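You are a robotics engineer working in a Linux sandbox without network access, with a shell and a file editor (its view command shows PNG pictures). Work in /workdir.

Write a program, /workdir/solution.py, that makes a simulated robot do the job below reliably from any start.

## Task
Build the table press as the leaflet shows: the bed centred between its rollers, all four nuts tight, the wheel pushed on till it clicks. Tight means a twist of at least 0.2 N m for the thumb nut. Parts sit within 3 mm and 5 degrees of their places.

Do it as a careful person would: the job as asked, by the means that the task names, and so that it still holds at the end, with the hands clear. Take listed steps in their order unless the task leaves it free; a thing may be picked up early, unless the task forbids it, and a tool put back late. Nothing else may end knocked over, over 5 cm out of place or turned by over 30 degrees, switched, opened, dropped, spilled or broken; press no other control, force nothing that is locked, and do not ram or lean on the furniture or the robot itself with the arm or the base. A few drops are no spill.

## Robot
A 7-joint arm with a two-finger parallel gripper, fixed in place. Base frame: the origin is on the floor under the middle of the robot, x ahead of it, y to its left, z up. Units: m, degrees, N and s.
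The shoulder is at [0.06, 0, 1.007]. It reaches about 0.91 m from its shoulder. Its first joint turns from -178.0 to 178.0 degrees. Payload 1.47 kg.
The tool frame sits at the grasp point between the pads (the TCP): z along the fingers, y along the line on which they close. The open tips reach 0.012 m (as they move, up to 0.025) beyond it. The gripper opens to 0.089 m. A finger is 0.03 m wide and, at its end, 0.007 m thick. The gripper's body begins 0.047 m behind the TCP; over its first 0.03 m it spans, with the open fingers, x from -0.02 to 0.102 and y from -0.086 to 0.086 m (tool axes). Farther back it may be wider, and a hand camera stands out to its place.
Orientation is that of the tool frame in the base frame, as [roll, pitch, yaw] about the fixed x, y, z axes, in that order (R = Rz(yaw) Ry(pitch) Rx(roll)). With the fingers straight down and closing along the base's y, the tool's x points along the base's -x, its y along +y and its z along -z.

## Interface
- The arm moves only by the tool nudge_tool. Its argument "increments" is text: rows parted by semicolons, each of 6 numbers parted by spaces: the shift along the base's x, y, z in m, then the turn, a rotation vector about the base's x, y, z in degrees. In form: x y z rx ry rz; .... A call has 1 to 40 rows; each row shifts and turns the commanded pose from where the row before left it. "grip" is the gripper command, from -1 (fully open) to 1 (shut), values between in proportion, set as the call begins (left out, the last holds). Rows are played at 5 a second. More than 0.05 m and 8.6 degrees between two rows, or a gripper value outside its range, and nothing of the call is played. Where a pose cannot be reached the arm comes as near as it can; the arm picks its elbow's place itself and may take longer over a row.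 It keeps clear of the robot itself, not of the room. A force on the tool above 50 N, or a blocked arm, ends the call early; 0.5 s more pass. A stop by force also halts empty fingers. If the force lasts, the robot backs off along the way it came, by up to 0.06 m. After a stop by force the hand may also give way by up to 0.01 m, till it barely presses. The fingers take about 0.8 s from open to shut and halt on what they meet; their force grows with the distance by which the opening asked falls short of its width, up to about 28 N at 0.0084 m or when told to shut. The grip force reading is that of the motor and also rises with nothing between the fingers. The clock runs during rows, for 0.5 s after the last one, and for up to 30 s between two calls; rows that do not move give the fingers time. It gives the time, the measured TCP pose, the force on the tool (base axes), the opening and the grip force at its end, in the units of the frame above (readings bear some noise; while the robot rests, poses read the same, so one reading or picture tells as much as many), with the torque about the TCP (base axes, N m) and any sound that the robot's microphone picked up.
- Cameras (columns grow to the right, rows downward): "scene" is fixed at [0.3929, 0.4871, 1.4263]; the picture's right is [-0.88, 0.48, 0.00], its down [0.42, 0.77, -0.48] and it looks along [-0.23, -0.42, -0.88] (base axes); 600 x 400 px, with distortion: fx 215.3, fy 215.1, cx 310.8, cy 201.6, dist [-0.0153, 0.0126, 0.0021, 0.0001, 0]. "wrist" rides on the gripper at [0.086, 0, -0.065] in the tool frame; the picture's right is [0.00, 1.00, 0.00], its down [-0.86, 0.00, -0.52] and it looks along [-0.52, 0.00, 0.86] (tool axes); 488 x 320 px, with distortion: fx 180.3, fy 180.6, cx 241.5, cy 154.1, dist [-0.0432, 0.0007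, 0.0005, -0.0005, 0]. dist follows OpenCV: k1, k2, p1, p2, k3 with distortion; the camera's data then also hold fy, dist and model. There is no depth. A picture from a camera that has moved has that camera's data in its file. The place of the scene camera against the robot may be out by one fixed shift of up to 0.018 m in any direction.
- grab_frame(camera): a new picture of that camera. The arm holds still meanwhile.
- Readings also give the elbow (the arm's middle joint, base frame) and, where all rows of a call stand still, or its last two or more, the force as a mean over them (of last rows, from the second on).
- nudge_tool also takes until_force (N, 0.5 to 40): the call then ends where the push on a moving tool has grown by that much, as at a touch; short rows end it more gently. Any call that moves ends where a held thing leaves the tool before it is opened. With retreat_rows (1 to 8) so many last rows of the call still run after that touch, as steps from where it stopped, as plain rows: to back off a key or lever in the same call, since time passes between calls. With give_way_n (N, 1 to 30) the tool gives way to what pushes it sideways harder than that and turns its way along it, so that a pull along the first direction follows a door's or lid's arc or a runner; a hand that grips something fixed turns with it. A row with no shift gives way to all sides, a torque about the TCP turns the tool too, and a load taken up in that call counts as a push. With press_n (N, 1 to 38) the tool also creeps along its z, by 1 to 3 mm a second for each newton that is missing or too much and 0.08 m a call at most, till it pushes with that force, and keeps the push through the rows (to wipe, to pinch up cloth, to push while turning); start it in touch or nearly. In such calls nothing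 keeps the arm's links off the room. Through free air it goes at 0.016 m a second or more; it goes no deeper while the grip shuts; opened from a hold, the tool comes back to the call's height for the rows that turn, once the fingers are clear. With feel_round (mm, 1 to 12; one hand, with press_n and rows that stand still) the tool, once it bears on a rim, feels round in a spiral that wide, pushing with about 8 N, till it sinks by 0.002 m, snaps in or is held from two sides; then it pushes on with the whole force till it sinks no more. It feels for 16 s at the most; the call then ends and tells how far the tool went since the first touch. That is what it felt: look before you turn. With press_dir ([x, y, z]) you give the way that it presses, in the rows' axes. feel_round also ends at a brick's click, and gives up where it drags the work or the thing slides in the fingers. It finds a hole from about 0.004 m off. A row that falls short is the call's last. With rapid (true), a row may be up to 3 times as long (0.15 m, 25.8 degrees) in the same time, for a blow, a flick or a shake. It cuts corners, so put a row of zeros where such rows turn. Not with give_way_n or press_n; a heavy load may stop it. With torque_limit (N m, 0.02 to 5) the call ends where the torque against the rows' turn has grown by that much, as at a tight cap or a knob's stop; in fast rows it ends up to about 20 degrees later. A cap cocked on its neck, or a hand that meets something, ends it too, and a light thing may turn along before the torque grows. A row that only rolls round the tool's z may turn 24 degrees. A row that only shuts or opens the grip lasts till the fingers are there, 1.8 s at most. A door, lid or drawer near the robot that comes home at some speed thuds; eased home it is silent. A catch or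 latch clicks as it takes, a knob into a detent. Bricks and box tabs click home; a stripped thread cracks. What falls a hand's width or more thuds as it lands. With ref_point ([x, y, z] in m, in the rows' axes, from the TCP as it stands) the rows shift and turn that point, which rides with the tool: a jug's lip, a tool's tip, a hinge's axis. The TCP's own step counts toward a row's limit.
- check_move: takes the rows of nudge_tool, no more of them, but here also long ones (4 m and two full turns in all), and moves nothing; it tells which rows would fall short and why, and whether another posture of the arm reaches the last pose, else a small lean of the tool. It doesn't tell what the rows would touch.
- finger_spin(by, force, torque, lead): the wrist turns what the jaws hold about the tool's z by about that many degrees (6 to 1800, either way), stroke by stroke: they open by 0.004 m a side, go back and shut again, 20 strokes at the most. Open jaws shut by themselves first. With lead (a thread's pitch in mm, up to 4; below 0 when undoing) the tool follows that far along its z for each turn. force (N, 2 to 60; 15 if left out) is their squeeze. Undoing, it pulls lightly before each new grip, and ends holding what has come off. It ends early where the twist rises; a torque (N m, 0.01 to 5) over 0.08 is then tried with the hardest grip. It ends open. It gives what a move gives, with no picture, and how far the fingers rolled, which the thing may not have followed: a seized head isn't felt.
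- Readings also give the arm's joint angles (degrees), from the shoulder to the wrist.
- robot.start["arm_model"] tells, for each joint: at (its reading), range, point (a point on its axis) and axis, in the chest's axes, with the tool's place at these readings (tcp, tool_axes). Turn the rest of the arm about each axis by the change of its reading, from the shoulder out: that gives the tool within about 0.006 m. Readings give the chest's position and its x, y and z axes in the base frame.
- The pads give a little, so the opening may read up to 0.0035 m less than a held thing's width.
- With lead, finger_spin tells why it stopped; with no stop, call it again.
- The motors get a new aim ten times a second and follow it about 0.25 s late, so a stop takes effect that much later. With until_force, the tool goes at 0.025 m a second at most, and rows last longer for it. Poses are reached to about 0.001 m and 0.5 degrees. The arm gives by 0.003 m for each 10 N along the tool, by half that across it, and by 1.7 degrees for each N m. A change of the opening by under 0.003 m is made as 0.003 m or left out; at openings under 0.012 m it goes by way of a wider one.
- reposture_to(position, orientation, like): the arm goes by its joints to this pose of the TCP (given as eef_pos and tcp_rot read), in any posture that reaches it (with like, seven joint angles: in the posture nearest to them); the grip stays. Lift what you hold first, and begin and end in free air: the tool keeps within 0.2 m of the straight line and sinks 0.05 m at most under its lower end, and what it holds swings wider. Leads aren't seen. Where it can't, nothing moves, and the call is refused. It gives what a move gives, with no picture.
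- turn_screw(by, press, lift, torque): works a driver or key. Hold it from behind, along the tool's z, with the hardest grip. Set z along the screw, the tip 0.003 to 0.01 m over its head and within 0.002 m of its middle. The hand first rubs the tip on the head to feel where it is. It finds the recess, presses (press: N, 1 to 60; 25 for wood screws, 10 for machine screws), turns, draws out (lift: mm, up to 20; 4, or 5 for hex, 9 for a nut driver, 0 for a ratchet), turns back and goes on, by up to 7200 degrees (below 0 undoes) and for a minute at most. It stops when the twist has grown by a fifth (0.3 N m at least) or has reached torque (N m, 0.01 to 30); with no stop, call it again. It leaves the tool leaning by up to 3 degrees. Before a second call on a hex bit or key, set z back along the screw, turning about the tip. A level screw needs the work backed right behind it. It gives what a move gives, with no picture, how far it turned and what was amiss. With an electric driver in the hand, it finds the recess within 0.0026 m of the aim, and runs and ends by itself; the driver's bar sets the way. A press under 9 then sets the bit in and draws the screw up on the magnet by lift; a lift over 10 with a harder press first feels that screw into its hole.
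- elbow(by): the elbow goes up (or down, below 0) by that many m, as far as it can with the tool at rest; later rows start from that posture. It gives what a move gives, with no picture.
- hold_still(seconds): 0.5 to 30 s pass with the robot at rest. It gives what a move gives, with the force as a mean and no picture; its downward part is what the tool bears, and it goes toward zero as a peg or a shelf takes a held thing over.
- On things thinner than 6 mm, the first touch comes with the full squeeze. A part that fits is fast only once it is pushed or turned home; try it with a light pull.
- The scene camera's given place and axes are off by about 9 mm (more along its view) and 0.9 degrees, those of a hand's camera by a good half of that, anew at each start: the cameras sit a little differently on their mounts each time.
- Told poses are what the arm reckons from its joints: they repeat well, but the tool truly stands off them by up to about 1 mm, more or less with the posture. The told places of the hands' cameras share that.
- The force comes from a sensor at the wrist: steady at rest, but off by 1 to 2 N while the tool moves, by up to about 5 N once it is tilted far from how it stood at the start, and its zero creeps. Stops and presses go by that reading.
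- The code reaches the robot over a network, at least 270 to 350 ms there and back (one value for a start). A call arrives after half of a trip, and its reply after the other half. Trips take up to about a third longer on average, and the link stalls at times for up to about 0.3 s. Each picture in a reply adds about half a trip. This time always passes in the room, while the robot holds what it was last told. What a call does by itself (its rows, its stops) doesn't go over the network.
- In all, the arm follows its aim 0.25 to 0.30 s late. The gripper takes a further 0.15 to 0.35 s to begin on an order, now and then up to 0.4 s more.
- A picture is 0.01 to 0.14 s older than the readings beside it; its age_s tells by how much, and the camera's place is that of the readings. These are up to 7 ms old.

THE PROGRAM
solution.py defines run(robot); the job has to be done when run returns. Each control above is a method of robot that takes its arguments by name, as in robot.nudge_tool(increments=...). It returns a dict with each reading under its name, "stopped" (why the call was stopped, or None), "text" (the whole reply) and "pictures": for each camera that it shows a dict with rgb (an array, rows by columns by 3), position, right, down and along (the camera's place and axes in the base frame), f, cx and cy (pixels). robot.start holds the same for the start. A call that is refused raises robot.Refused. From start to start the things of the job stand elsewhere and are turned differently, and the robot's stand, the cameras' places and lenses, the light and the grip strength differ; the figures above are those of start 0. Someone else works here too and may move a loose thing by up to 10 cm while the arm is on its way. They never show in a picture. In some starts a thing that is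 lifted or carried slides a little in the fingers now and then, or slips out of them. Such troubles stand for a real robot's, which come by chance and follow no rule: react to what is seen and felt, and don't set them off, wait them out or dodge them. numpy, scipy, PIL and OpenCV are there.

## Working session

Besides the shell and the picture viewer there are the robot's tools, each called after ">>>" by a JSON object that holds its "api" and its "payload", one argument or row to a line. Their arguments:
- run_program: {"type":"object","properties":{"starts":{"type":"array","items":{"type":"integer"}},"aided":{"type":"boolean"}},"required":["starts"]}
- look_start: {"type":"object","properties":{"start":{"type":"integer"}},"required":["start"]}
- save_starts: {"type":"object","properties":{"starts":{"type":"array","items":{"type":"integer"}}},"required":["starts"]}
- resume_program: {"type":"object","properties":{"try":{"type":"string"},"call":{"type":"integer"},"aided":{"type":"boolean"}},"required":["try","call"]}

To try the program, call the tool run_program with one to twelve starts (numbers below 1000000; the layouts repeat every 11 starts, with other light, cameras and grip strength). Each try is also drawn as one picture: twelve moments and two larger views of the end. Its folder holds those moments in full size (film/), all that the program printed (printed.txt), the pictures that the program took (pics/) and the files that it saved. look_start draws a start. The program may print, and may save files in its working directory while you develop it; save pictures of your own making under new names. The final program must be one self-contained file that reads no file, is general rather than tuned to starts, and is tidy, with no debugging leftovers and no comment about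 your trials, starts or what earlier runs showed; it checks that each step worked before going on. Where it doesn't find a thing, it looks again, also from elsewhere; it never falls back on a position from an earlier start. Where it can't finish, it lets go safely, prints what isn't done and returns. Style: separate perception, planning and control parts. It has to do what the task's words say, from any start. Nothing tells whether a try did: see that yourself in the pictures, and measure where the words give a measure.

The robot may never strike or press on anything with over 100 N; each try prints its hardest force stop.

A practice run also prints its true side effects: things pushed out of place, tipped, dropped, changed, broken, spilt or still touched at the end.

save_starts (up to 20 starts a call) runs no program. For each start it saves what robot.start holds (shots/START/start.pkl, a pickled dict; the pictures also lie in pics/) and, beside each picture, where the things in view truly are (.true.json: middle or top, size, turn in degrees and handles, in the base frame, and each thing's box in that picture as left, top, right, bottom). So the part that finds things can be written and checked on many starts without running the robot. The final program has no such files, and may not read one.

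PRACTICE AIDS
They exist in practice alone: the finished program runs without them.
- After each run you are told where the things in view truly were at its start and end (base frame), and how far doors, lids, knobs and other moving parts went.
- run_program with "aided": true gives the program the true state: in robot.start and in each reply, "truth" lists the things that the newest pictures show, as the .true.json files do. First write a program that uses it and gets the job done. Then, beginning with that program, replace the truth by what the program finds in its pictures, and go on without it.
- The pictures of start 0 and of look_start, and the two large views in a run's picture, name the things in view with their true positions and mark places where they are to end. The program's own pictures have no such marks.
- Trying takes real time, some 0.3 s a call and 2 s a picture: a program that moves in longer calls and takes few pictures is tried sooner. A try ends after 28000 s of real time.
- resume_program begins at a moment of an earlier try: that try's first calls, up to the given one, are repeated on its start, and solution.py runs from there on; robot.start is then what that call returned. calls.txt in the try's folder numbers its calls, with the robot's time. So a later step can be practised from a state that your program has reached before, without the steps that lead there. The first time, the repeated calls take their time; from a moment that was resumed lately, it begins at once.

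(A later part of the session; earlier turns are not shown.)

```bash
cd /workdir/dev; cat hooks.py env.py t18.py t12.py lg.sh ed.py
```

```text
# ---- DEV HOOKS ----
import pickle, time, traceback, json, os
np.set_printoptions(precision=2, suppress=True, linewidth=200)
CFG = json.load(open('/workdir/dev/cfg.json'))
LOGF = open('log.txt', 'w'); NCALL = [0]; VIEWS = []; T0 = time.time(); JOB = [None]; CPU0 = time.process_time()
ALLP = [LEAFLET, BASE, BOARD, BED, FRAME, WHEEL, FELTED_ROLLER, BARE_ROLLER, BAR, NUT, BLOCK]
def L(*a): print('[%d]' % NCALL[0], *a, file=LOGF, flush=True)
def dpose(a, b):
    return np.r_[(b[:3, 3] - a[:3, 3]) @ a[:3, :3] * 1e3, np.degrees(rotation_vector(a[:3, :3].T @ b[:3, :3]))].round(2)
class Spy:
    def __init__(s, r): s.r, s.start, s.Refused = r, r.start, r.Refused
    def __getattr__(s, n):
        def f(**k):
            out = getattr(s.r, n)(**k); NCALL[0] += 1
            if n != 'grab_frame':
                rows = k.get('increments', '').count(';') + 1
                extra = [l for l in out['text'].split('\n') if not l.startswith(('time', 'eef_pos', 'tcp_rot', 'wrist_force', 'moment', 'gripper_', 'joint', 'elbow', 'chest'))]
                L('  .', n[:5], rows, {a: (round(b, 3) if isinstance(b, float) else b) for a, b in k.items() if a not in ('increments', 'position', 'orientation', 'like')}, 't%.0f' % out['time'],
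                  (np.array(out['eef_pos']) * 1e3).round(1), 'F', np.array(out['wrist_force']), 'M', np.array(out['moment']), 'w%.1f' % (out['gripper_width'] * 1e3), 'j3 %.0f j7 %.0f' % (out['joint angles'][2], out['joint angles'][6]), ' | '.join(extra))
            return out
        return f
def wrap_(owner, name, after=None, before=None):
    g = globals(); f = getattr(owner, name) if owner else g[name]
    def w(*a, **k):
        pre = before(*a, **k) if before else None
        r = f(*a, **k)
        if after: after(r, pre, *a, **k)
        return r
    setattr(owner, name, w) if owner else g.__setitem__(name, w)
def things_(room): return [(ALLP.index(t.part), t.pose.copy(), t.score) for t in room.things]
def onpic(v, pre, arm):
    v.index = len(VIEWS); j = JOB[0]
    VIEWS.append(dict(call=NCALL[0], pos=arm.tool[:3, 3].copy(), opening=arm.opening, load=arm.load and (ALLP.index(arm.load.thing.part), arm.load.pose.copy()),
                      mount=(arm.mount.told, arm.mount.place.copy(), arm.mount.neutral), things=j.room and things_(j.room)))
wrap_(Arm, 'picture', onpic)
def ix(views): return 'v' + ','.join(str(v.index) for v in views)
EVENTS = []
def ev(kind, views, items): EVENTS.append((kind, [v.index for v in views], [(ALLP.index(p), T.copy()) for p, T in items]))
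wrap_(None, 'recognise', lambda r, pre, t, vs, room: (L('recognise', t.part.name, r, ix(vs), 'score %.2f' % (t.score - 1), 'at', t.middle * 1e3, 'up', t.pose[2, :3], 'moved', (t.middle - pre) * 1e3), ev('rec', vs, [(t.part, t.pose)])), lambda t, *a: t.middle)
wrap_(None, 'still_there', lambda r, pre, t, v, room: (L('still_there', ix([v]), None if r is None else dpose(t.pose, r)), ev('still', [v], [(t.part, t.pose if r is None else r)])))
wrap_(None, 'measure_held', lambda r, pre, p, e, v, scr: (L('held', ix([v]), 'sup %.2f n %d' % (r.support, r.count), 'SLID' if r.play[0] > 1 else '', 'd', (carry(r.pose, p.shape.middle) - carry(e, p.shape.middle)) * 1e3, np.degrees(rotation_vector(r.pose[:3, :3] @ e[:3, :3].T))), ev('held', [v], [(p, v.tool @ r.pose)])))
wrap_(Press, 'follow', lambda r, pre, p, vs, room: (L('follow', ix(vs), r, dpose(pre, p.base.pose), 'z %.1f' % (p.base.pose[2, 3] * 1e3)), ev('follow', vs, [(t.part, t.pose) for t in p.things])), lambda p, *a: p.base.pose.copy())
def rel_(p, seat): return (carry(inverse(p.base.pose), p.fitted[seat].middle) - carry(seat.place, seat.part.shape.middle)) * 1e3
wrap_(Press, 'refine', lambda r, pre, p, seat, vs, room, play: (L('refine', seat.part.name, ix(vs), 'sup %.2f' % r, 'off', pre, '->', rel_(p, seat), 'ang %.1f' % p.misfit(seat)[2]), ev('refine', vs, [(seat.part, p.fitted[seat].pose)])), lambda p, seat, *a: rel_(p, seat))
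wrap_(None, 'calibrate', lambda r, pre, b, vs, s: L('calibrate', 'sup %.2f' % r, ix(vs), dpose(vs[0].mount.told, vs[0].mount.place), b.pose[:3, 3] * 1e3, heading(b.pose[:3, 0])))
wrap_(None, 'take_stock', lambda r, pre, room, vs: L('stock', r, ' | '.join('%s %.2f %s' % (t.part.name.split()[-1], t.score, (t.middle[:2] * 1e3).round().astype(int)) for t in room.things)))
def onplan(r, pre, arm, room, thing, *a):
    t, final = r
    L('plan', thing.part.name, 'final' if final else 'STAGED', t and 'cost %.1f w%.0f tip %s lean %.0f/%.0f' % (t.cost, t.hold.width * 1e3, (carry(t.grasp, [0, 0, tip_reach(t.hold.width)]) * 1e3).round(), *[angle_of((T @ t.grasp)[:3, 2], -Z) for T in (t.source, t.target)]), '%.1fs' % (time.time() - pre))
wrap_(None, 'plan_fetch', onplan, lambda *a: time.time())
wrap_(Arm, 'feel_for_gap', lambda r, pre, arm, way, sh: L('FELT', r, 'after', (NCALL[0] - pre[1]) // 2, 'taps; shift in tool', dpose(pre[0], arm.tool)[:3]), lambda arm, *a: (arm.tool, NCALL[0]))
wrap_(Arm, 'give_way', before=lambda *a: L('BINDS'))
wrap_(Job, 'slide_in', lambda r, pre, j, seat, goal, *a: L('slid in', r, seat.part.name, 'end off goal (base axes)', (j.arm.tool[:3, 3] - goal[:3, 3]) @ j.press.base.pose[:3, :3] * 1e3, 'ang %.1f' % angle(goal, j.arm.tool)))
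wrap_(Job, 'search_for', lambda r, pre, j, p, spot: L('SEARCHED', p.name, spot * 1e3, '->', j.room.things[-1].part.name, j.room.things[-1].middle * 1e3))
_si = Setback.__init__
def _init(self, *a): L('SETBACK', *a); _si(self, *a)
Setback.__init__ = _init
class Halt(BaseException): pass
class Skip(BaseException): pass
def snap(j, seat):
    k = SEATS.index(seat); L('=== seat', k, seat.part.name, 'real %.0fs cpu %.0fs' % (time.time() - T0, time.process_time() - CPU0))
    if j.arm.load is None and not os.path.exists('state%d.pkl' % k):
        m, K = j.arm.mount, j.arm.model
        pickle.dump(dict(call=NCALL[0], mount=vars(m), model=vars(K), room=(j.room.cells, j.room.bare, j.room.edge), things=things_(j.room),
                         fitted={SEATS.index(s): j.room.things.index(t) for s, t in j.press.fitted.items()}), open('state%d.pkl' % k, 'wb'))
    if k >= CFG.get('stop', 99): raise Halt()
    if CFG.get('skipnuts') and seat.part is NUT: raise Skip()
wrap_(Job, 'persist', before=snap)
wrap_(Job, 'fit_part', lambda r, pre, j, seat: L('SEATED', seat.part.name, rel_(j.press, seat).round(1), 'ang %.1f' % j.press.misfit(seat)[2]))
wrap_(Job, 'centre_bed', before=lambda j, t: L('NOTE bed', rel_(j.press, BED_SEAT).round(1)))
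wrap_(None, 'plan_elbow_room', lambda r, pre, a, room, p, *x: r and L('NOTE drag', dpose(p.base.pose, r[-1])))
wrap_(Press, 'find_again', lambda r, pre, p, vs, room: L('NOTE find_again', r, ix(vs), dpose(pre, p.base.pose)), lambda p, *a: p.base.pose.copy())
def restore(robot, f):
    s = pickle.load(open(f, 'rb')); NCALL[0] = s['call']
    a = Arm.__new__(Arm); a.robot, a.load, a.dropped, a.clicked, a.shut = robot, None, None, False, False
    a.model = Kinematics.__new__(Kinematics); vars(a.model).update(s['model']); a.mount = Mount(np.eye(4)); vars(a.mount).update(s['mount'])
    a.read(robot.start if 'eef_pos' in robot.start else robot.hold_still(seconds=0.5))
    keep = Arm.__init__; Arm.__init__ = lambda self, r: vars(self).update(vars(a)); j = Job(robot); Arm.__init__ = keep
    j.room = Room.__new__(Room); j.room.cells, j.room.bare, j.room.edge = s['room']; j.room.things = [Thing(ALLP[k], T, c) for k, T, c in s['things']]
    j.press = Press(j.room.all(BASE)[0]); j.press.fitted = {SEATS[k]: j.room.things[i] for k, i in s['fitted'].items()}; j.done = list(j.press.fitted)
    return j
def run(robot):
    robot = Spy(robot)
    j = JOB[0] = restore(robot, CFG['resume']) if CFG.get('resume') else Job(robot)
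    try:
        if CFG.get('exec'): exec(open(CFG['exec']).read(), dict(globals(), j=j, arm=j.arm, robot=robot))
        else:
            try: j.build()
            except Skip: j.done = SEATS[:13]; j.build()
            print('BUILT')
    except Halt: pass
    except Exception as e:
        L('Error', traceback.format_exc()); print('EXC', repr(e)[:200])
    L('end real %.0fs cpu %.0fs' % (time.time() - T0, time.process_time() - CPU0))
    pickle.dump((VIEWS, EVENTS), open('views.pkl', 'wb'))
import glob,os
os.environ.setdefault('OMP_NUM_THREADS','1'); os.environ.setdefault('OPENBLAS_NUM_THREADS','1')
for f in sorted(glob.glob('/workdir/dev/src/*.py'))+['/workdir/dev/dbg.py']: exec(compile(open(f).read(),f,'exec'))
cv2.setNumThreads(1)
NAMES={'press base':BASE,'side frame':FRAME,'bare roller':BARE_ROLLER,'felted roller':FELTED_ROLLER,'press bed':BED,'bearing block':BLOCK,'bridge bar':BAR,'thumb nut':NUT,'star wheel':WHEEL,'roller board':BOARD,'frame board':BOARD,'press leaflet':LEAFLET}
def oldview(p,m,w=WIDEST): return View(p,m,(camera_pose(p)@inverse(m.told))[:3,3],w)
def survey_set(s):
    m=Mount(told_mount(startof(s))); V=[oldview(loadpic(f),m) for f in wristfiles(f'009_start{s}')]
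    return m,V,[t for t in json.load(open(f'/workdir/runs/009_start{s}/truth.json')) if t['name'] in NAMES]
PARTS={p.name:p for p in NAMES.values()}
def room_of(s):
    m,V,th=survey_set(s); m.place,m.neutral,bench,L=pickle.load(open(f'/workdir/dev/room{s}.pkl','rb'))
    K=Room(V[1:10]); K.things=[Thing(PARTS[n],T) for n,T in L]; return m,V,th,K
ALLP = [LEAFLET, BASE, BOARD, BED, FRAME, WHEEL, FELTED_ROLLER, BARE_ROLLER, BAR, NUT, BLOCK]
class Run:
    def __init__(s,name):
        s.dir=glob.glob(f'/workdir/runs/{name}*')[0]; s.meta,s.events=pickle.load(open(s.dir+'/views.pkl','rb'))
        s.files=sorted(glob.glob(s.dir+'/pics/*wrist.png'))[-len(s.meta):]
    def view(s,i,mount=None):
        d=s.meta[i]
        if mount is None: mount=Mount(d['mount'][0]); mount.place=d['mount'][1].copy(); mount.neutral=d['mount'][2]
        v=View(loadpic(s.files[i]),mount,d['pos'],d['opening'],ALLP[d['load'][0]].shape.solids.at(d['load'][1]) if d['load'] else Solids()); v.index=i; return v
    def room(s,i):
        K=Room.__new__(Room); K.things=[Thing(ALLP[k],T,c) for k,T,c in s.meta[i]['things']]
        st=sorted(glob.glob(s.dir+'/state*.pkl'))
        if st: K.cells,K.bare,K.edge=pickle.load(open(st[0],'rb'))['room']
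        return K
    def show(s,idx,kinds=None,size=380,cols=4):
        ims=[]
        for i in idx:
            es=[e for e in s.events if i in e[1] and (not kinds or e[0] in kinds)]
            order={'held':0,'refine':1,'rec':0,'still':0,'follow':2}; es.sort(key=lambda e:order[e[0]])
            items=[(ALLP[k].shape,T) for e in es for k,T in e[2]] or [(BASE.shape,shift(9,9,9))]
            ims.append(overlay(s.view(i),items,size,label=f'v{i} '+(es[0][0] if es else '')))
        sheet(ims,cols=min(cols,len(ims)))
def arm_of(s):
    st=startof(s); return Kinematics(st['arm_model'],pose(np.transpose(st['chest axes']),st['chest position']),pose(Rotation.from_euler('xyz',st['tcp_rot'],degrees=True).as_matrix(),st['eef_pos']))
def true_room(s):
    m,V,th,K=room_of(s); K.things=[x for x in K.things if x.part not in (BLOCK,NUT)]
    for t in th:
        if t['name']=='bearing block': K.things.append(Thing(BLOCK,shift(t['centre'])@turn(Z,t['yaw'])@turn(X,t['tilt'])@shift(0,0,-0.011)))
        if t['name']=='thumb nut': K.things.append(Thing(NUT,shift(t['centre'])@shift(0,0,-0.007)))
    return m,K
def built(K,n):
    P=Press(K.all(BASE)[0])
    for seat in SEATS[:n]:
        x=min((t for t in K.all(seat.part) if t not in P.things),key=lambda t:np.linalg.norm(t.middle-P.base.middle)); x.pose=P.target(seat); P.fitted[seat]=x
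    return P
def tinfo(arm,t):
    if t is None: return 'NONE'
    q,a=arm.solve([t.source@t.grasp,t.target@t.grasp])
    return 'c%.1f w%.0f %s lean %.0f/%.0f j4 %.0f/%.0f j5 %.0f/%.0f j6 %.0f/%.0f j7 %.0f/%.0f'%(t.cost,t.hold.width*1e3,(carry(t.grasp,[0,0,tip_reach(t.hold.width)])*1e3).round().astype(int),*[angle_of((T@t.grasp)[:3,2],-Z) for T in (t.source,t.target)],*q[:,3:].T.ravel())
def state(run,k):
    R=Run(run); s=pickle.load(open(R.dir+'/state%d.pkl'%k,'rb')); arm=Kinematics.__new__(Kinematics); vars(arm).update(s['model'])
    K=Room.__new__(Room); K.cells,K.bare,K.edge=s['room']; K.things=[Thing(ALLP[k],T,c) for k,T,c in s['things']]
    P=Press(K.all(BASE)[0]); P.fitted={SEATS[k]:K.things[i] for k,i in s['fitted'].items()}; m=Mount(np.eye(4)); vars(m).update(s['mount']); return R,arm,K,P,m
exec(open('/workdir/dev/env.py').read())
for run in ('019_start1','019_start3','019_start4','019_start5','019_start7','019_start8','019_start9'):
    R,arm,K,P,m=state(run,13); w=K.all(WHEEL)[0]; seat=SEATS[-1]
    for s,n in zip(SEATS[9:13],K.all(NUT)): n.pose=P.target(s); P.fitted[s]=n
    O=obstacles(K,w); tr,fin=plan_fetch(arm,K,w,seating(seat,P,O)); print(run,tinfo(arm,tr),fin)
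    if not fin: continue
    body=hand(0.028)+WHEEL.shape.solids.at(inverse(tr.grasp)).boxed(); goal=shift(P.way(seat)*0.027)@tr.target@tr.grasp
    t0=time.time(); legs=plan_route(arm,shift(0.03*Z)@tr.source@tr.grasp,goal,body,O); print('   ',room_left(body,goal,O),legs and [len(l) for l in legs],'%.2fs'%(time.time()-t0))
exec(open('/workdir/dev/env.py').read())
s=2; m,K=true_room(s); arm=arm_of(s); P=built(K,5); lf=K.all(LEAFLET)[0]
th=[t for t in survey_set(2)[2] if 'leaflet' in t['name']][0]; print(th, lf.middle); print(arm.limits)
lf.pose=on_bench(lf.pose); lf.pose=shift((np.array(th['centre'])-lf.middle)*[1,1,0])@lf.pose
b=max(K.all(BLOCK),key=lambda b:np.linalg.norm(b.middle[:2])); O=obstacles(K,b)
for hd in (25,33,40,48,56):
  for lean in (45,52.5,60,67.5):
    out=turn(Z,hd)[:3,0]; R=tool_facing(out,lean); T=shift(b.middle+0.002*Z-R[:3,2]*0.022)@R
    q,a=arm.solve(T); err=distance(arm.chain(q)[0][0],T)
    print(hd,lean,q[0].round(),'%.1f'%a[0],'err %.1f'%(err*1e3),'hand %.0f'%(room_left(hand(0.034),T,O)[0]*1e3),'arm %.0f'%(arm.forearm_room(q,O)[0]*1e3), (hand(0.034).at(T).gaps(O)*1e3).round()[8:])
#!/bin/bash
# lg.sh RUN [from] [to] [mode]: b=brief, m=medium, c=calls, a=all
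f=$(ls -d /workdir/runs/$1*|head -1)/log.txt
awk -F'[][]' -v a=${2:-0} -v b=${3:-99999} '/^\[/{ok=($2>=a&&$2<=b)} ok' $f | sed 's/the force on the tool changed by as much as was asked.*/TOUCH/; s/mean force:/mf/; s/until_force/uf/' | case ${4:-b} in
 b) grep -E '===|SETBACK|FELT|BINDS|SEARCHED|SLID|SEATED|STAGED|False|finge|click|sound|Error|end real|NOTE' ;;
 m) grep -v -e '  \. nudge' -e '  \. repos' -e '^  ' ;;
 c) grep '  \. ' ;;
 a) cat ;;
esac | cut -c1-${5:-170}
def sub(f,a,b,n=1):
    f='/workdir/dev/'+(f if '.' in f else __import__('glob').glob('/workdir/dev/src/'+f+'*.py')[0][len('/workdir/dev/'):])
    s=open(f).read(); assert s.count(a)>=1,(f,a[:80]); assert n==0 or s.count(a)==1,('many',f,a[:80]); open(f,'w').write(s.replace(a,b))
```

```bash
cd /workdir/dev; cat src/b_parts.py; cat src/e_measure.py
```

```text
# ---- the parts, as measured (mm) ----

BENCH_HEIGHT = 0.740
BOARD_HEIGHT = 0.748
SIDES = (1, -1)
STUDS = [(66 * sx, 42 * sy) for sx in SIDES for sy in SIDES]
ONE_WAY = (pose(),)
HALF_TURN = (pose(), turn(Z, 180))
QUARTER_TURNS = tuple(turn(Z, a) for a in range(0, 360, 90))


@dataclass(eq=False)
class Part:
    """A kind of part."""
    name: str
    shape: Shape
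    swatches: dict                  # its colours, the chief one first, and where it shows them
    alike: tuple = HALF_TURN        # turns that leave it as it was
    ups: tuple = (Z,)               # its own directions that point up when it lies still
    round_about: object = None      # an axis about which its turn doesn't matter
    holds: list = field(default_factory=list)
    weight: float = 0.1             # kg, roughly
    usual_ups: int = 1              # how many of the ups need no fall to come about
    heights: tuple = (BENCH_HEIGHT, BOARD_HEIGHT)   # at which its underside may lie

    @property
    def colour(self):
        return next(iter(self.swatches))


@dataclass(eq=False)
class Hold:
    """Where the pads can close on a part: along `axis`, on a patch of faces `width` apart."""
    axis: np.ndarray
    width: float
    patch: Solids
    cost: float = 0.0
    exact: bool = True              # or else the part may swivel as the pads close


def _base():
    plate = box(168.6, 149.2, (1, 14.8))
    label = box(70, (-69.5, -57), (14.7, 16.2))
    studs = [rod((x, y, 14), (x, y, 129), 7.6) for x, y in STUDS]
    swatches = {'grey': box(168, 149, (14, 16)), 'label': label}
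    return Part('base', Shape([plate, label, *studs], spacing=3), swatches, ONE_WAY, heights=(BENCH_HEIGHT,))


def _frame():
    cheeks = [box(16, (7.5 * s, 53.8 * s), (0, 89.6)) for s in SIDES]
    ledges = [box((7.5, 18.7), (21 * s, 53 * s), (28, 37.6)) for s in SIDES]
    holes = [rod((0, 42 * s, 0), (0, 42 * s, 89.6), 9) for s in SIDES]
    holds = [Hold(X, 16 * MM, joined(cheeks))]
    holds += [Hold(Y, 46.5 * MM, box(16, (7.5 * s, 54 * s), (45, 90)), 2) for s in SIDES]
    return Part('side frame', Shape([*cheeks, box(16, 15.1, (0, 14.4)), *ledges], holes, 2.5),
                {'green': joined(cheeks)}, ONE_WAY, ups=(Z, X, -X, Y, -Y), holds=holds, weight=0.5)


def _roller(name, colour, right_end, alike):
    body = rod((-50.2, 0, 0), (50.2, 0, 0), 31.9)
    solids = [body, rod((-56, 0, 0), (56, 0, 0), 20.7), rod((-77, 0, 0), (right_end, 0, 0), 13.8)]
    swatches = {colour: body, 'steel': rod((80, 0, 0), (96, 0, 0), 13)} if right_end > 80 else {colour: body}
    return Part(name, Shape(solids), swatches, alike, round_about=X, holds=[Hold(Y, 32 * MM, box(34, 32, 2))], weight=0.7)


def _bed():
    plate = box(111.7, 189.5, (0, 5.7))
    handles = [box(42.6, (82.9 * s, 93.6 * s), (5, 23.2)) for s in SIDES]
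    holds = [Hold(Y, 12 * MM, box(44, (82.3 * s, 94.3 * s), (6, 24))) for s in SIDES]
    return Part('bed', Shape([plate, *handles], spacing=3), {'brown': box(111, 180, (4, 5.7))}, holds=holds, weight=0.3,
                heights=(BENCH_HEIGHT, BOARD_HEIGHT, BOARD_HEIGHT + 12 * MM))


def _block():
    solids = [box(16.5, 13.7, (0, 21.6))] + [box((8.5 * s, 11.3 * s), 21.6, (5.2, 21.6)) for s in SIDES]
    holds = [Hold(X, 23 * MM, box(23, 22, (5, 22))), Hold(Y, 22 * MM, box(23, 22, (5, 22)))]
    for yaw in (15, 30, 45, 60, 75, -15, -30, -45, -60, -75):
        axis = turn(Z, yaw)[:3, 0]
        holds.append(Hold(axis, np.abs(axis) @ [23, 22, 0] * MM, box(3, 3, (5, 22)), 2, exact=False))
    return Part('bearing block', Shape(solids, spacing=1.2), {'brass': joined(solids)}, ups=(Z, Y, X, -Z), holds=holds,
                usual_ups=4)


def _bar():
    body = box(16, 108, (0, 9.8))
    solids = [body, rod((0, 0, 9), (0, 0, 18), 5.9), rod((0, 0, 17.1), (0, 0, 25), 14.8)]
    holes = [rod((0, 42 * s, 0), (0, 42 * s, 9.8), 9.1) for s in SIDES]
    holds = [Hold(X, 16 * MM, box(16, 108, (0, 10))), Hold(Y, 15 * MM, box(3, 15, (17, 26)), 2),
             Hold(Z, 26 * MM, box(11, 11, (0, 26)), exact=False)]
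    return Part('bridge bar', Shape(solids, holes, 1.5), {'black': body}, ups=(Z, X), holds=holds, usual_ups=2)


def _nut():
    body = rod((0, 0, 4.5), (0, 0, 14.6), 26.4)
    shape = Shape([body, rod((0, 0, 0), (0, 0, 5), 16)], [rod((0, 0, 0), (0, 0, 14.6), 8.1)], 1.2)
    return Part('thumb nut', shape, {'brass': body}, ONE_WAY, (Z, -Z, X), Z, [Hold(Y, 26.3 * MM, box(7, 26, (4.5, 14.6)))])


def _wheel():
    hub = rod((0, 0, 0), (0, 0, 33), 27.7)
    ends = [(34 * sx, 34 * sy, 8) for sx in SIDES for sy in SIDES]
    solids = [hub] + [rod((0, 0, 8), end, 6.8) for end in ends] + [ball(end, 15) for end in ends]
    holds = [Hold(axis, 28 * MM, box(*(4 + 24 * axis[:2]), (2, 33))) for axis in (X, Y)]
    return Part('star wheel', Shape(solids, spacing=1.5), {'red': hub}, QUARTER_TURNS, (Z, -Z), holds=holds, weight=0.2)


def _leaflet():
    sheet, margin = (box(420, 2, (0, top)).at(turn(X, -29)) for top in (303, 30))
    return Part('leaflet', Shape([sheet], spacing=8), {'white': margin}, ONE_WAY, heights=(BENCH_HEIGHT,))


BASE, FRAME, BED, BLOCK, BAR, NUT, WHEEL = _base(), _frame(), _bed(), _block(), _bar(), _nut(), _wheel()
BARE_ROLLER = _roller('bare roller', 'steel', 77, HALF_TURN)
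FELTED_ROLLER = _roller('felted roller', 'felt', 97.2, ONE_WAY)
BOARD = Part('board', Shape([box(270, 310, (0, 8))], spacing=8), {'wood': box(270, 310, (7, 8))}, heights=(BENCH_HEIGHT,))
LEAFLET = _leaflet()

# What belongs on the bench, and how many; those that are easiest to tell come first.
KIT = [((LEAFLET,), 1), ((BASE,), 1), ((BOARD,), 2), ((BED,), 1), ((FRAME,), 2), ((WHEEL,), 1), ((FELTED_ROLLER,), 1),
       ((BARE_ROLLER,), 1), ((BAR,), 2), ((NUT, BLOCK), 6)]


def look_alikes(part):
    return next(parts for parts, _ in KIT if part in parts)


# ---- the leaflet's steps, in the base's frame (mm) ----

@dataclass(eq=False)
class Seat:
    """Where a part belongs. It comes in against `way`, and passes each rim at some height above the seat."""
    part: Part
    place: np.ndarray
    rims: dict                  # height: the directions in which the part may miss the gap there
    carriers: tuple = ()        # the seats of the parts that carry it, if not the base
    way: np.ndarray = field(default_factory=Z.copy)

    @property
    def entry(self):
        return max(self.rims) * MM


def _seats():
    def at(*place):
        return shift(np.array(place) * MM)

    frames = tuple(Seat(FRAME, at(66 * s, 0, 16) @ turn(Z, 90 + 90 * s), {113: (X, Y)}) for s in (-1, 1))
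    felted = Seat(FELTED_ROLLER, at(0, 0, 76), {40: (X,), 34: (Y,)}, frames)
    return [*frames,
            Seat(BARE_ROLLER, at(0, 0, 38), {78: (X,), 72: (Y,)}, frames),
            Seat(BED, at(0, 0, 54), {75: (X,), 52: (X,)}, frames),
            felted,
            *(Seat(BLOCK, at(66 * s, 0, 83), {23: (Y,), 17.8: (X,)}, (frame,)) for s, frame in zip((-1, 1), frames)),
            *(Seat(BAR, at(66 * s, 0, 106), {23: (X, Y)}) for s in (-1, 1)),
            *(Seat(NUT, at(x, y, 116), {13: (X, Y)}) for x, y in STUDS),
            Seat(WHEEL, at(80, 0, 76) @ turn(Y, 90), {18: (Y, Z)}, (felted,), X)]


SEATS = _seats()
BED_SEAT = next(seat for seat in SEATS if seat.part is BED)


# ---- the hand, in the tool's frame (mm) ----

WIDEST = 0.0889
PADS = 0.015 * Z        # about where the fingertips hold things


def tip_reach(opening):
    """How far the fingertips reach beyond the grasp point; the fingers swing on links."""
    return np.sqrt(0.055 ** 2 - (opening / 2 - 0.009) ** 2) - 0.0299


def fingers(opening):
    tip, inner = tip_reach(opening) / MM, opening / 2 / MM
    knee = 53 - 9 * (opening / WIDEST) ** 2
    steps = [(30, 0, 7, -14, 0), (30, 0, 10, -39, -14), (36, 4, 20, -75, -39),
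             (20, 20, 32, -75, -48), (20, 30, knee - 9, -110, -55), (20, 30, knee, -100, -62)]
    return joined(box(wide, (s * (inner + a), s * (inner + b)), (tip + top, tip + end))
                  for wide, a, b, top, end in steps for s in SIDES)


@functools.lru_cache(None)
def hand(opening):
    """The fingers, the links, the body, the camera on its stalk and the wrist."""
    return joined([fingers(opening), box(42, 104, (-77, -47)), box(66, 104, (-110, -77)), box(78, 108, (-180, -110)),
                   box((-60, -30), 40, (-122, -76)), box((70, 112), 30, (-108, -58)), box((35, 85), 10, (-135, -85)),
                   box(84, 84, (-290, -180))])


@functools.lru_cache(None)
def hand_in_view(opening):
    return (fingers(opening) + box(40, 104, (-100, -47))).grown(1.2 * MM)


def take_stock(room, views):
    """Adds to the room whatever of the kit it lacks and the views show. Tells whether it is all there."""
    for parts, count in KIT:
        lacking = count - len(room.all(*parts))
        if lacking > 0:
            found = find(parts, lacking, views, np.zeros(2), FARTHEST, room)
            room.things += found
            if found and parts == (BASE,):
                calibrate(found[0], views, Solids())
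    for thing in room.all(LEAFLET, BOARD):
        anchor(thing, views, room.solids(thing, BOARD))
    tell_apart(room)
    return all(len(room.all(*parts)) >= count for parts, count in KIT)


def tell_apart(room):
    """From afar a block passes for a nut: of too many of one kind, the least convincing are of the other."""
    for part, other in ((NUT, BLOCK), (BLOCK, NUT)):
        wanted = sum(seat.part is part for seat in SEATS)
        for thing in sorted(room.all(part), key=lambda thing: -thing.score)[wanted:]:
            thing.part, thing.pose, thing.score = other, shift(thing.middle - other.shape.middle), 0


# ---- measuring from close by ----

SEEN = 0.42         # the least share of an outline that counts as having seen a thing


def on_bench(where):
    return pose(turn(Z, heading(where[:3, 0]))[:3, :3], [*where[:2, 3], BENCH_HEIGHT])


def calibrate(base, views, screen):
    """Finds the camera's true place on the hand together with the base's on the bench."""
    body = Body(BASE.shape, on_bench(base.pose), (10, 10, 0.5, 0.3, 0.3, 5))
    fit([body], views, screen, (6, 4, 3, 2.5), calibrate=True)
    base.pose = body.pose
    return body.support


def anchor(thing, views, screen):
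    """Fits a thing that can only stand upright on the bench."""
    thing.pose = fit([Body(thing.part.shape, on_bench(thing.pose), (20, 20, 0.5, 0.1, 0.1, 5))], views, screen, (10, 7, 4, 2.5))[0].pose


def at_rest(part, where):
    """The pose exactly level and on the bench or a board, if it is nearly so; or else None."""
    middle = carry(where, part.shape.middle)
    axis = where[:3, np.abs(where[2, :3]).argmax()]
    if part.round_about is X:
        level = aligning(where[:3, 0], where[:3, 0] * [1, 1, 0], middle) @ where
    else:
        level = aligning(axis * np.sign(axis[2]), Z, middle) @ where
    underside = -part.shape.solids.at(level).extent(-Z)
    drop = min((underside - height for height in part.heights), key=abs)
    if np.radians(angle(level, where)) * part.shape.radius < 1.4 * MM and abs(drop) < 2 * MM:
        return shift(-drop * Z) @ level
    return None


def measure(part, guess, views, screen):
    """A loose part, fitted to close views from a guess at its pose."""
    body, = fit([Body(part.shape, guess, (6, 6, 6, 12, 12, 12))], views, screen, (7, 4, 2.5))
    level = at_rest(part, body.pose)
    if level is not None:
        body, = fit([Body(part.shape, level, (3, 3, 0.6, 0.3, 0.3, 5))], views, screen, (2.5, 2.5))
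    return Thing(part, body.pose, body.support * np.sqrt(colour_share(part, body.pose, views, screen)))


def recognise(thing, views, room):
    """Settles what a thing is and how it lies, if close views show it about where it was thought to be."""
    screen, window = room.solids(thing, BOARD), max(0.006, 0.1 * thing.part.shape.radius)
    guesses = [(thing.part, thing.pose)]
    for part in look_alikes(thing.part):
        ups = part.ups if part is BLOCK else part.ups[:part.usual_ups]
        guesses += [(part, guess) for guess in search(part, views, thing.middle, window, screen, ups, len(ups) + 1)]
    best = max((measure(part, guess, views, screen) for part, guess in guesses), key=lambda found: found.score)
    if best.score > SEEN:
        thing.part, thing.pose, thing.score = best.part, best.pose, 1 + best.score
    return best.score > SEEN


def still_there(thing, view, room):
    """The thing's pose as one more view shows it, or None if it has gone from there."""
    body, = fit([Body(thing.part.shape, thing.pose, (0.5, 0.5, 0.5, 0.3, 0.3, 0.5))], [view], room.solids(thing, BOARD), (3, 2.5))
    return body.pose if body.support > SEEN or body.count < 15 else None


def measure_held(part, expected, view, screen):
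    """A part's pose in the tool's frame, where it was or else where it has clearly slid to."""
    swivel = part.shape.radius / 0.025          # the long ones turn in the fingers more readily

    def fitted(guess, play):
        return fit([Body(part.shape, guess, (play, 0.3, play, 0.6, play * swivel, 0.6), True)], [view], screen, (5, 3, 2.5))[0]

    slides = np.array([(x, 0, z) for x in range(-10, 11, 2) for z in range(-6, 19, 2)]) * MM
    guesses = []
    for turned in np.arange(-6, 7) * swivel:
        guess = turn(Y, turned, PADS) @ expected
        scores = outline_scores(part.shape, view.tool @ guess, slides @ view.tool[:3, :3].T, [view], screen, 1.2 * MM, True)
        guesses.append((scores.max() - abs(turned) / 200, shift(slides[scores.argmax()]) @ guess))
    kept = fitted(expected, 0.45)
    slid = max((fitted(guess, 1.5) for _, guess in sorted(guesses, key=lambda item: -item[0])[:3]), key=lambda body: body.support)
    return slid if slid.support > kept.support + 0.14 else kept


class Press:
    """The base and the parts that have been put on it."""

    def __init__(self, base):
        self.base, self.fitted = base, {}

    @property
    def things(self):
        return [self.base, *self.fitted.values()]

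    def way(self, seat):
        return self.base.pose[:3, :3] @ seat.way

    def target(self, seat):
        """Where a seat is, going by what carries it."""
        bases = [nearest_alike(carrier.part, self.fitted[carrier].pose, self.base.pose @ carrier.place) @ inverse(carrier.place)
                 for carrier in seat.carriers] or [self.base.pose]
        return blend(bases[0], bases[-1], 0.5) @ seat.place

    def bed_place(self):
        return nearest_alike(BED, self.base.pose @ BED_SEAT.place, self.fitted[BED_SEAT].pose)

    def bears(self, thing):
        return bool((np.abs(carry(inverse(self.base.pose), thing.middle)[:2]) < [0.1, 0.075]).all())

    def shape(self):
        placed = [(thing.part.shape, inverse(self.base.pose) @ thing.pose) for thing in self.things]
        return Shape([shape.solids.at(t) for shape, t in placed], [shape.holes.at(t) for shape, t in placed], 2.5)

    def move_to(self, where):
        motion = where @ inverse(self.base.pose)
        for thing in self.things:
            thing.pose = motion @ thing.pose

    def follow(self, views, room):
        """Fits the press as a whole to views. Tells whether they show it about where it was."""
        body = Body(self.shape(), on_bench(self.base.pose), (4, 4, 0.7, 0.2, 0.2, 2))
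        fit([body], views, room.solids(*self.things, BOARD))
        if body.support > SEEN:
            self.move_to(body.pose)
        return body.support > SEEN

    def find_again(self, views, room):
        """Searches views for the press after it has been moved. Tells whether it is found."""
        whole = Part('press', self.shape(), BASE.swatches, ONE_WAY, heights=BASE.heights)
        found = best_match(whole, views, self.base.middle, 0.12, room.solids(*self.things, BOARD))
        if found.score > 0.2:
            self.move_to(on_bench(found.pose))
        return found.score > 0.2

    def sound(self, seat, views, room):
        """Finds how far along its way in the part on a seat has got. Tells how well the views show it."""
        thing, way = self.fitted[seat], self.way(seat)
        home = shift(-self.height(seat) * way) @ thing.pose
        offsets = np.outer(np.arange(-2 * MM, seat.entry + 3 * MM, MM), way)
        scores = outline_scores(seat.part.shape, home, offsets, views, room.solids(thing, BOARD), 1.2 * MM)
        found = []
        for guess in (thing.pose, shift(offsets[scores.argmax()]) @ home):
            thing.pose = guess
            found.append((self.refine(seat, views, room, 2), thing.pose))
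        support, thing.pose = found[found[1][0] > found[0][0] + 0.05]
        return support

    def refine(self, seat, views, room, play):
        """Fits the part on a seat by itself, within a play (mm) of where it was. Tells how well the views show it."""
        thing = self.fitted[seat]
        swivel = np.degrees(play * MM / thing.part.shape.radius)
        body = Body(thing.part.shape, thing.pose, (play, play, play, swivel, swivel, swivel))
        fit([body], views, room.solids(thing, BOARD), (2.5 + play, 2.5))
        thing.pose = body.pose
        return body.support

    def height(self, seat):
        return (self.fitted[seat].pose[:3, 3] - self.target(seat)[:3, 3]) @ self.way(seat)

    def misfit(self, seat):
        """How far the part on a seat is from where the leaflet has it: sideways and in height (m), and in degrees."""
        thing, wanted = self.fitted[seat], self.base.pose @ seat.place
        off = thing.middle - carry(wanted, seat.part.shape.middle)
        turned = angle_of(thing.pose[:3, 2], wanted[:3, 2]) if seat.part is WHEEL else mismatch(seat.part, thing.pose, wanted)[1]
        return float(np.linalg.norm(off[:2])), float(abs(off[2])), turned
```

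```bash
cd /workdir/dev; cat src/e_find.py; nproc; python3 t18.py
```

```text
# ---- finding parts by colour ----

CELL = 0.004
FARTHEST = 0.98


@dataclass(eq=False)
class Thing:
    """A part in the room."""
    part: Part
    pose: np.ndarray
    score: float = 0.0

    @property
    def solids(self):
        return self.part.shape.solids.at(self.pose)

    @property
    def middle(self):
        return carry(self.pose, self.part.shape.middle)


def solids_of(things):
    return joined(thing.solids for thing in things)


def grid_round(spot, radius):
    steps = np.arange(-radius, radius + CELL, CELL)
    return np.stack(np.meshgrid(spot[0] + steps, spot[1] + steps), -1)


def colour_map(views, colour, cells, screen):
    """For places in the room, how far the views that show them agree on a colour."""
    total, count = np.zeros(len(cells)), np.zeros(len(cells))
    for view in views:
        pixels = view.project(cells)
        seen = np.flatnonzero(view.past_hand(pixels))
        seen = seen[~screen.hide(cells[seen], view.eye)]
        total[seen] += view.likeness(colour, pixels[seen])
        count[seen] += 1
    return total / (count + 0.3)


class Room:
    """The bench top as the views show it, and the things found on it."""

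    def __init__(self, views):
        self.things, self.cells = [], grid_round((0, 0), FARTHEST)
        places = np.c_[self.cells.reshape(-1, 2), np.full(self.cells[..., 0].size, BENCH_HEIGHT)]
        agreed = colour_map(views, 'bench', places, Solids()).reshape(self.cells.shape[:2])
        top = cv2.morphologyEx((agreed > 0.3).astype(np.uint8), cv2.MORPH_OPEN, np.ones((5, 5)))
        labels = cv2.connectedComponents(cv2.dilate(top, np.ones((17, 17))))[1]
        self.bare = (top > 0) & (labels == np.bincount(labels[top > 0], minlength=1).argmax())
        self.edge = cv2.convexHull(self.cells[self.bare].astype(np.float32))

    def all(self, *parts):
        return [thing for thing in self.things if thing.part in parts]

    def solids(self, *without):
        """Everything but some things or kinds of part."""
        return solids_of(thing for thing in self.things if thing not in without and thing.part not in without)

    def inside_edge(self, spot):
        """How far inside the bench's edge a spot lies."""
        return cv2.pointPolygonTest(self.edge, (float(spot[0]), float(spot[1])), True)


def colour_response(part, views, grid, room, up):
    """For each place of a grid, how well a patch of the part's colour there has the part's outline."""
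    swatches = [part.swatches[part.colour].at(lying) for lying in lying_poses(part, [up])]
    level = swatches[0].centre[:, 2].mean()
    cells = np.c_[grid.reshape(-1, 2), np.full(grid[..., 0].size, np.mean(part.heights) + level)]
    agreed = colour_map(views, part.colour, cells, solids_of(room.all(LEAFLET))).astype(np.float32)
    some = np.flatnonzero(agreed > 0.05)
    taken = room.solids(BOARD).grown(2 * MM) + solids_of(room.all(LEAFLET)).grown(12 * MM)
    agreed[some[taken.contain(cells[some])]] = 0
    scale = max(1, part.shape.radius / 0.08) * MM
    near = grid_round((0, 0), CELL * round((part.shape.radius + 12 * scale) / CELL))
    flat = np.c_[near.reshape(-1, 2), np.full(near[..., 0].size, level)]
    responses = []
    for swatch in swatches:
        inner, gap, rim = (swatch.grown(by * scale).contain(flat) for by in (1, 5, 12))
        kernel = inner / inner.sum() - (rim & ~gap) / (rim & ~gap).sum()
        responses.append(cv2.filter2D(agreed.reshape(grid.shape[:2]), -1, kernel.reshape(near.shape[:2])))
    return np.max(responses, axis=0)


def colour_spots(part, views, spot, radius, room, ups):
    """Likely places of a part on the bench within a radius of a spot, best first, with their likelihoods."""
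    grid = grid_round(spot, radius + part.shape.radius)
    best = np.max([colour_response(part, views, grid, room, up) for up in ups], axis=0)
    best[np.linalg.norm(grid - spot[:2], axis=-1) > radius] = 0
    while best.max() > 0.1:
        place = grid.reshape(-1, 2)[best.argmax()]
        if part is LEAFLET or (room.inside_edge(place) > -0.015 and np.linalg.norm(place) < FARTHEST):
            yield place, float(best.max())
        best[np.linalg.norm(grid - place, axis=-1) < max(0.02, 0.4 * part.shape.radius)] = 0


def colour_share(part, where, views, screen):
    """How well (0 to 1) the views show the part's colours where it would have them."""
    inner = np.array(list(itertools.product((-0.55, 0, 0.55), repeat=3)))
    shares = []
    for colour, swatch in part.swatches.items():
        there = swatch.at(where)
        points = (there.centre[:, None] + (inner * there.half[:, None]) @ np.swapaxes(there.axes, 1, 2)).reshape(-1, 3)
        values = []
        for view in views:
            pixels = view.project(points)
            seen = view.past_hand(pixels) & ~screen.hide(points, view.eye)
            values.extend(view.likeness(colour, pixels[seen]))
        shares.append(np.sum(values) / (len(values) + 2))
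    return float(np.mean(shares))


def views_of(point, views, screen, most=4):
    """The nearest views that show a point."""
    point = np.reshape(point, (1, 3))
    good = [view for view in views if view.past_hand(view.project(point))[0] and not screen.hide(point, view.eye)[0]]
    return sorted(good, key=lambda view: np.linalg.norm(view.eye - point))[:most]


def best_match(part, views, spot, window, screen, ups=None, keep=3):
    """The part at the pose near a spot that best explains the views' edges and colours."""
    found = [Thing(part, shift(spot[0], spot[1], BENCH_HEIGHT))]
    for guess in search(part, views, spot, window, screen, ups, keep):
        body, = fit([Body(part.shape, guess)], views, screen, (5, 3.5, 2.5))
        found.append(Thing(part, body.pose, body.support * np.sqrt(colour_share(part, body.pose, views, screen))))
    return max(found, key=lambda thing: thing.score)


def find(parts, count, views, spot, radius, room, any_way_up=False):
    """Up to `count` new things, each one of some like-coloured kinds of part, within a radius of a spot."""
    ups = {part: part.ups if any_way_up else part.ups[:part.usual_ups] for part in parts}
    first, screen, found = parts[0], room.solids(BOARD), []
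    for place, likelihood in itertools.islice(colour_spots(first, views, spot, radius, room, ups[first]), count + 4):
        if len(found) >= count and likelihood < 0.5 * found[count - 1].score:
            break
        near = views_of(np.r_[place, first.heights[-1] + 0.01], views, solids_of(room.all(LEAFLET)))
        window = max(0.01, 0.25 * first.shape.radius)
        for part in parts if len(near) > 1 else ():
            thing = best_match(part, near, place, window, screen, ups[part])
            if thing.score > 0.2 and (part is BOARD or thing.solids.gaps(screen).min() > -7 * MM):
                thing.score = (thing.score + likelihood) / 2
                found.append(thing)
        found.sort(key=lambda thing: -thing.score)
        found = [thing for k, thing in enumerate(found) if not any(
            np.linalg.norm(thing.middle - other.middle) < 0.8 * thing.part.shape.radius for other in found[:k])]
    return found[:count]
2
019_start1 c6.0 w28 [10  0 16] lean 46/60 j4 96/168 j5 -69/89 j6 45/59 j7 121/76 True
    [0.0098] [8, 36, 9] 0.25s
019_start3 c4.9 w28 [  0 -12  17] lean 60/42 j4 77/65 j5 -80/-34 j6 55/88 j7 126/2 True
    [0.0073] None 0.18s
019_start4 c5.1 w28 [-11   0  17] lean 53/47 j4 83/143 j5 -72/78 j6 53/45 j7 123/86 True
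    [0.0098] [8, 32, 9] 0.24s
019_start5 c6.0 w28 [  0 -11  17] lean 53/47 j4 86/145 j5 -70/-95 j6 56/36 j7 125/-86 True
    [0.0098] [8, 61, 9] 0.27s
019_start7 c4.2 w28 [ 0 11 17] lean 53/40 j4 102/71 j5 -73/21 j6 54/95 j7 132/6 True
    [0.0046] [8, 31, 8] 0.23s
019_start8 c5.7 w28 [-12   0  17] lean 61/41 j4 67/134 j5 -73/83 j6 63/31 j7 123/105 True
    [0.0098] [8, 34, 9] 0.25s
019_start9 c5.1 w28 [11  0 17] lean 53/47 j4 77/137 j5 -68/-83 j6 56/41 j7 121/-88 True
    [0.0098] [8, 60, 9] 0.26s
```

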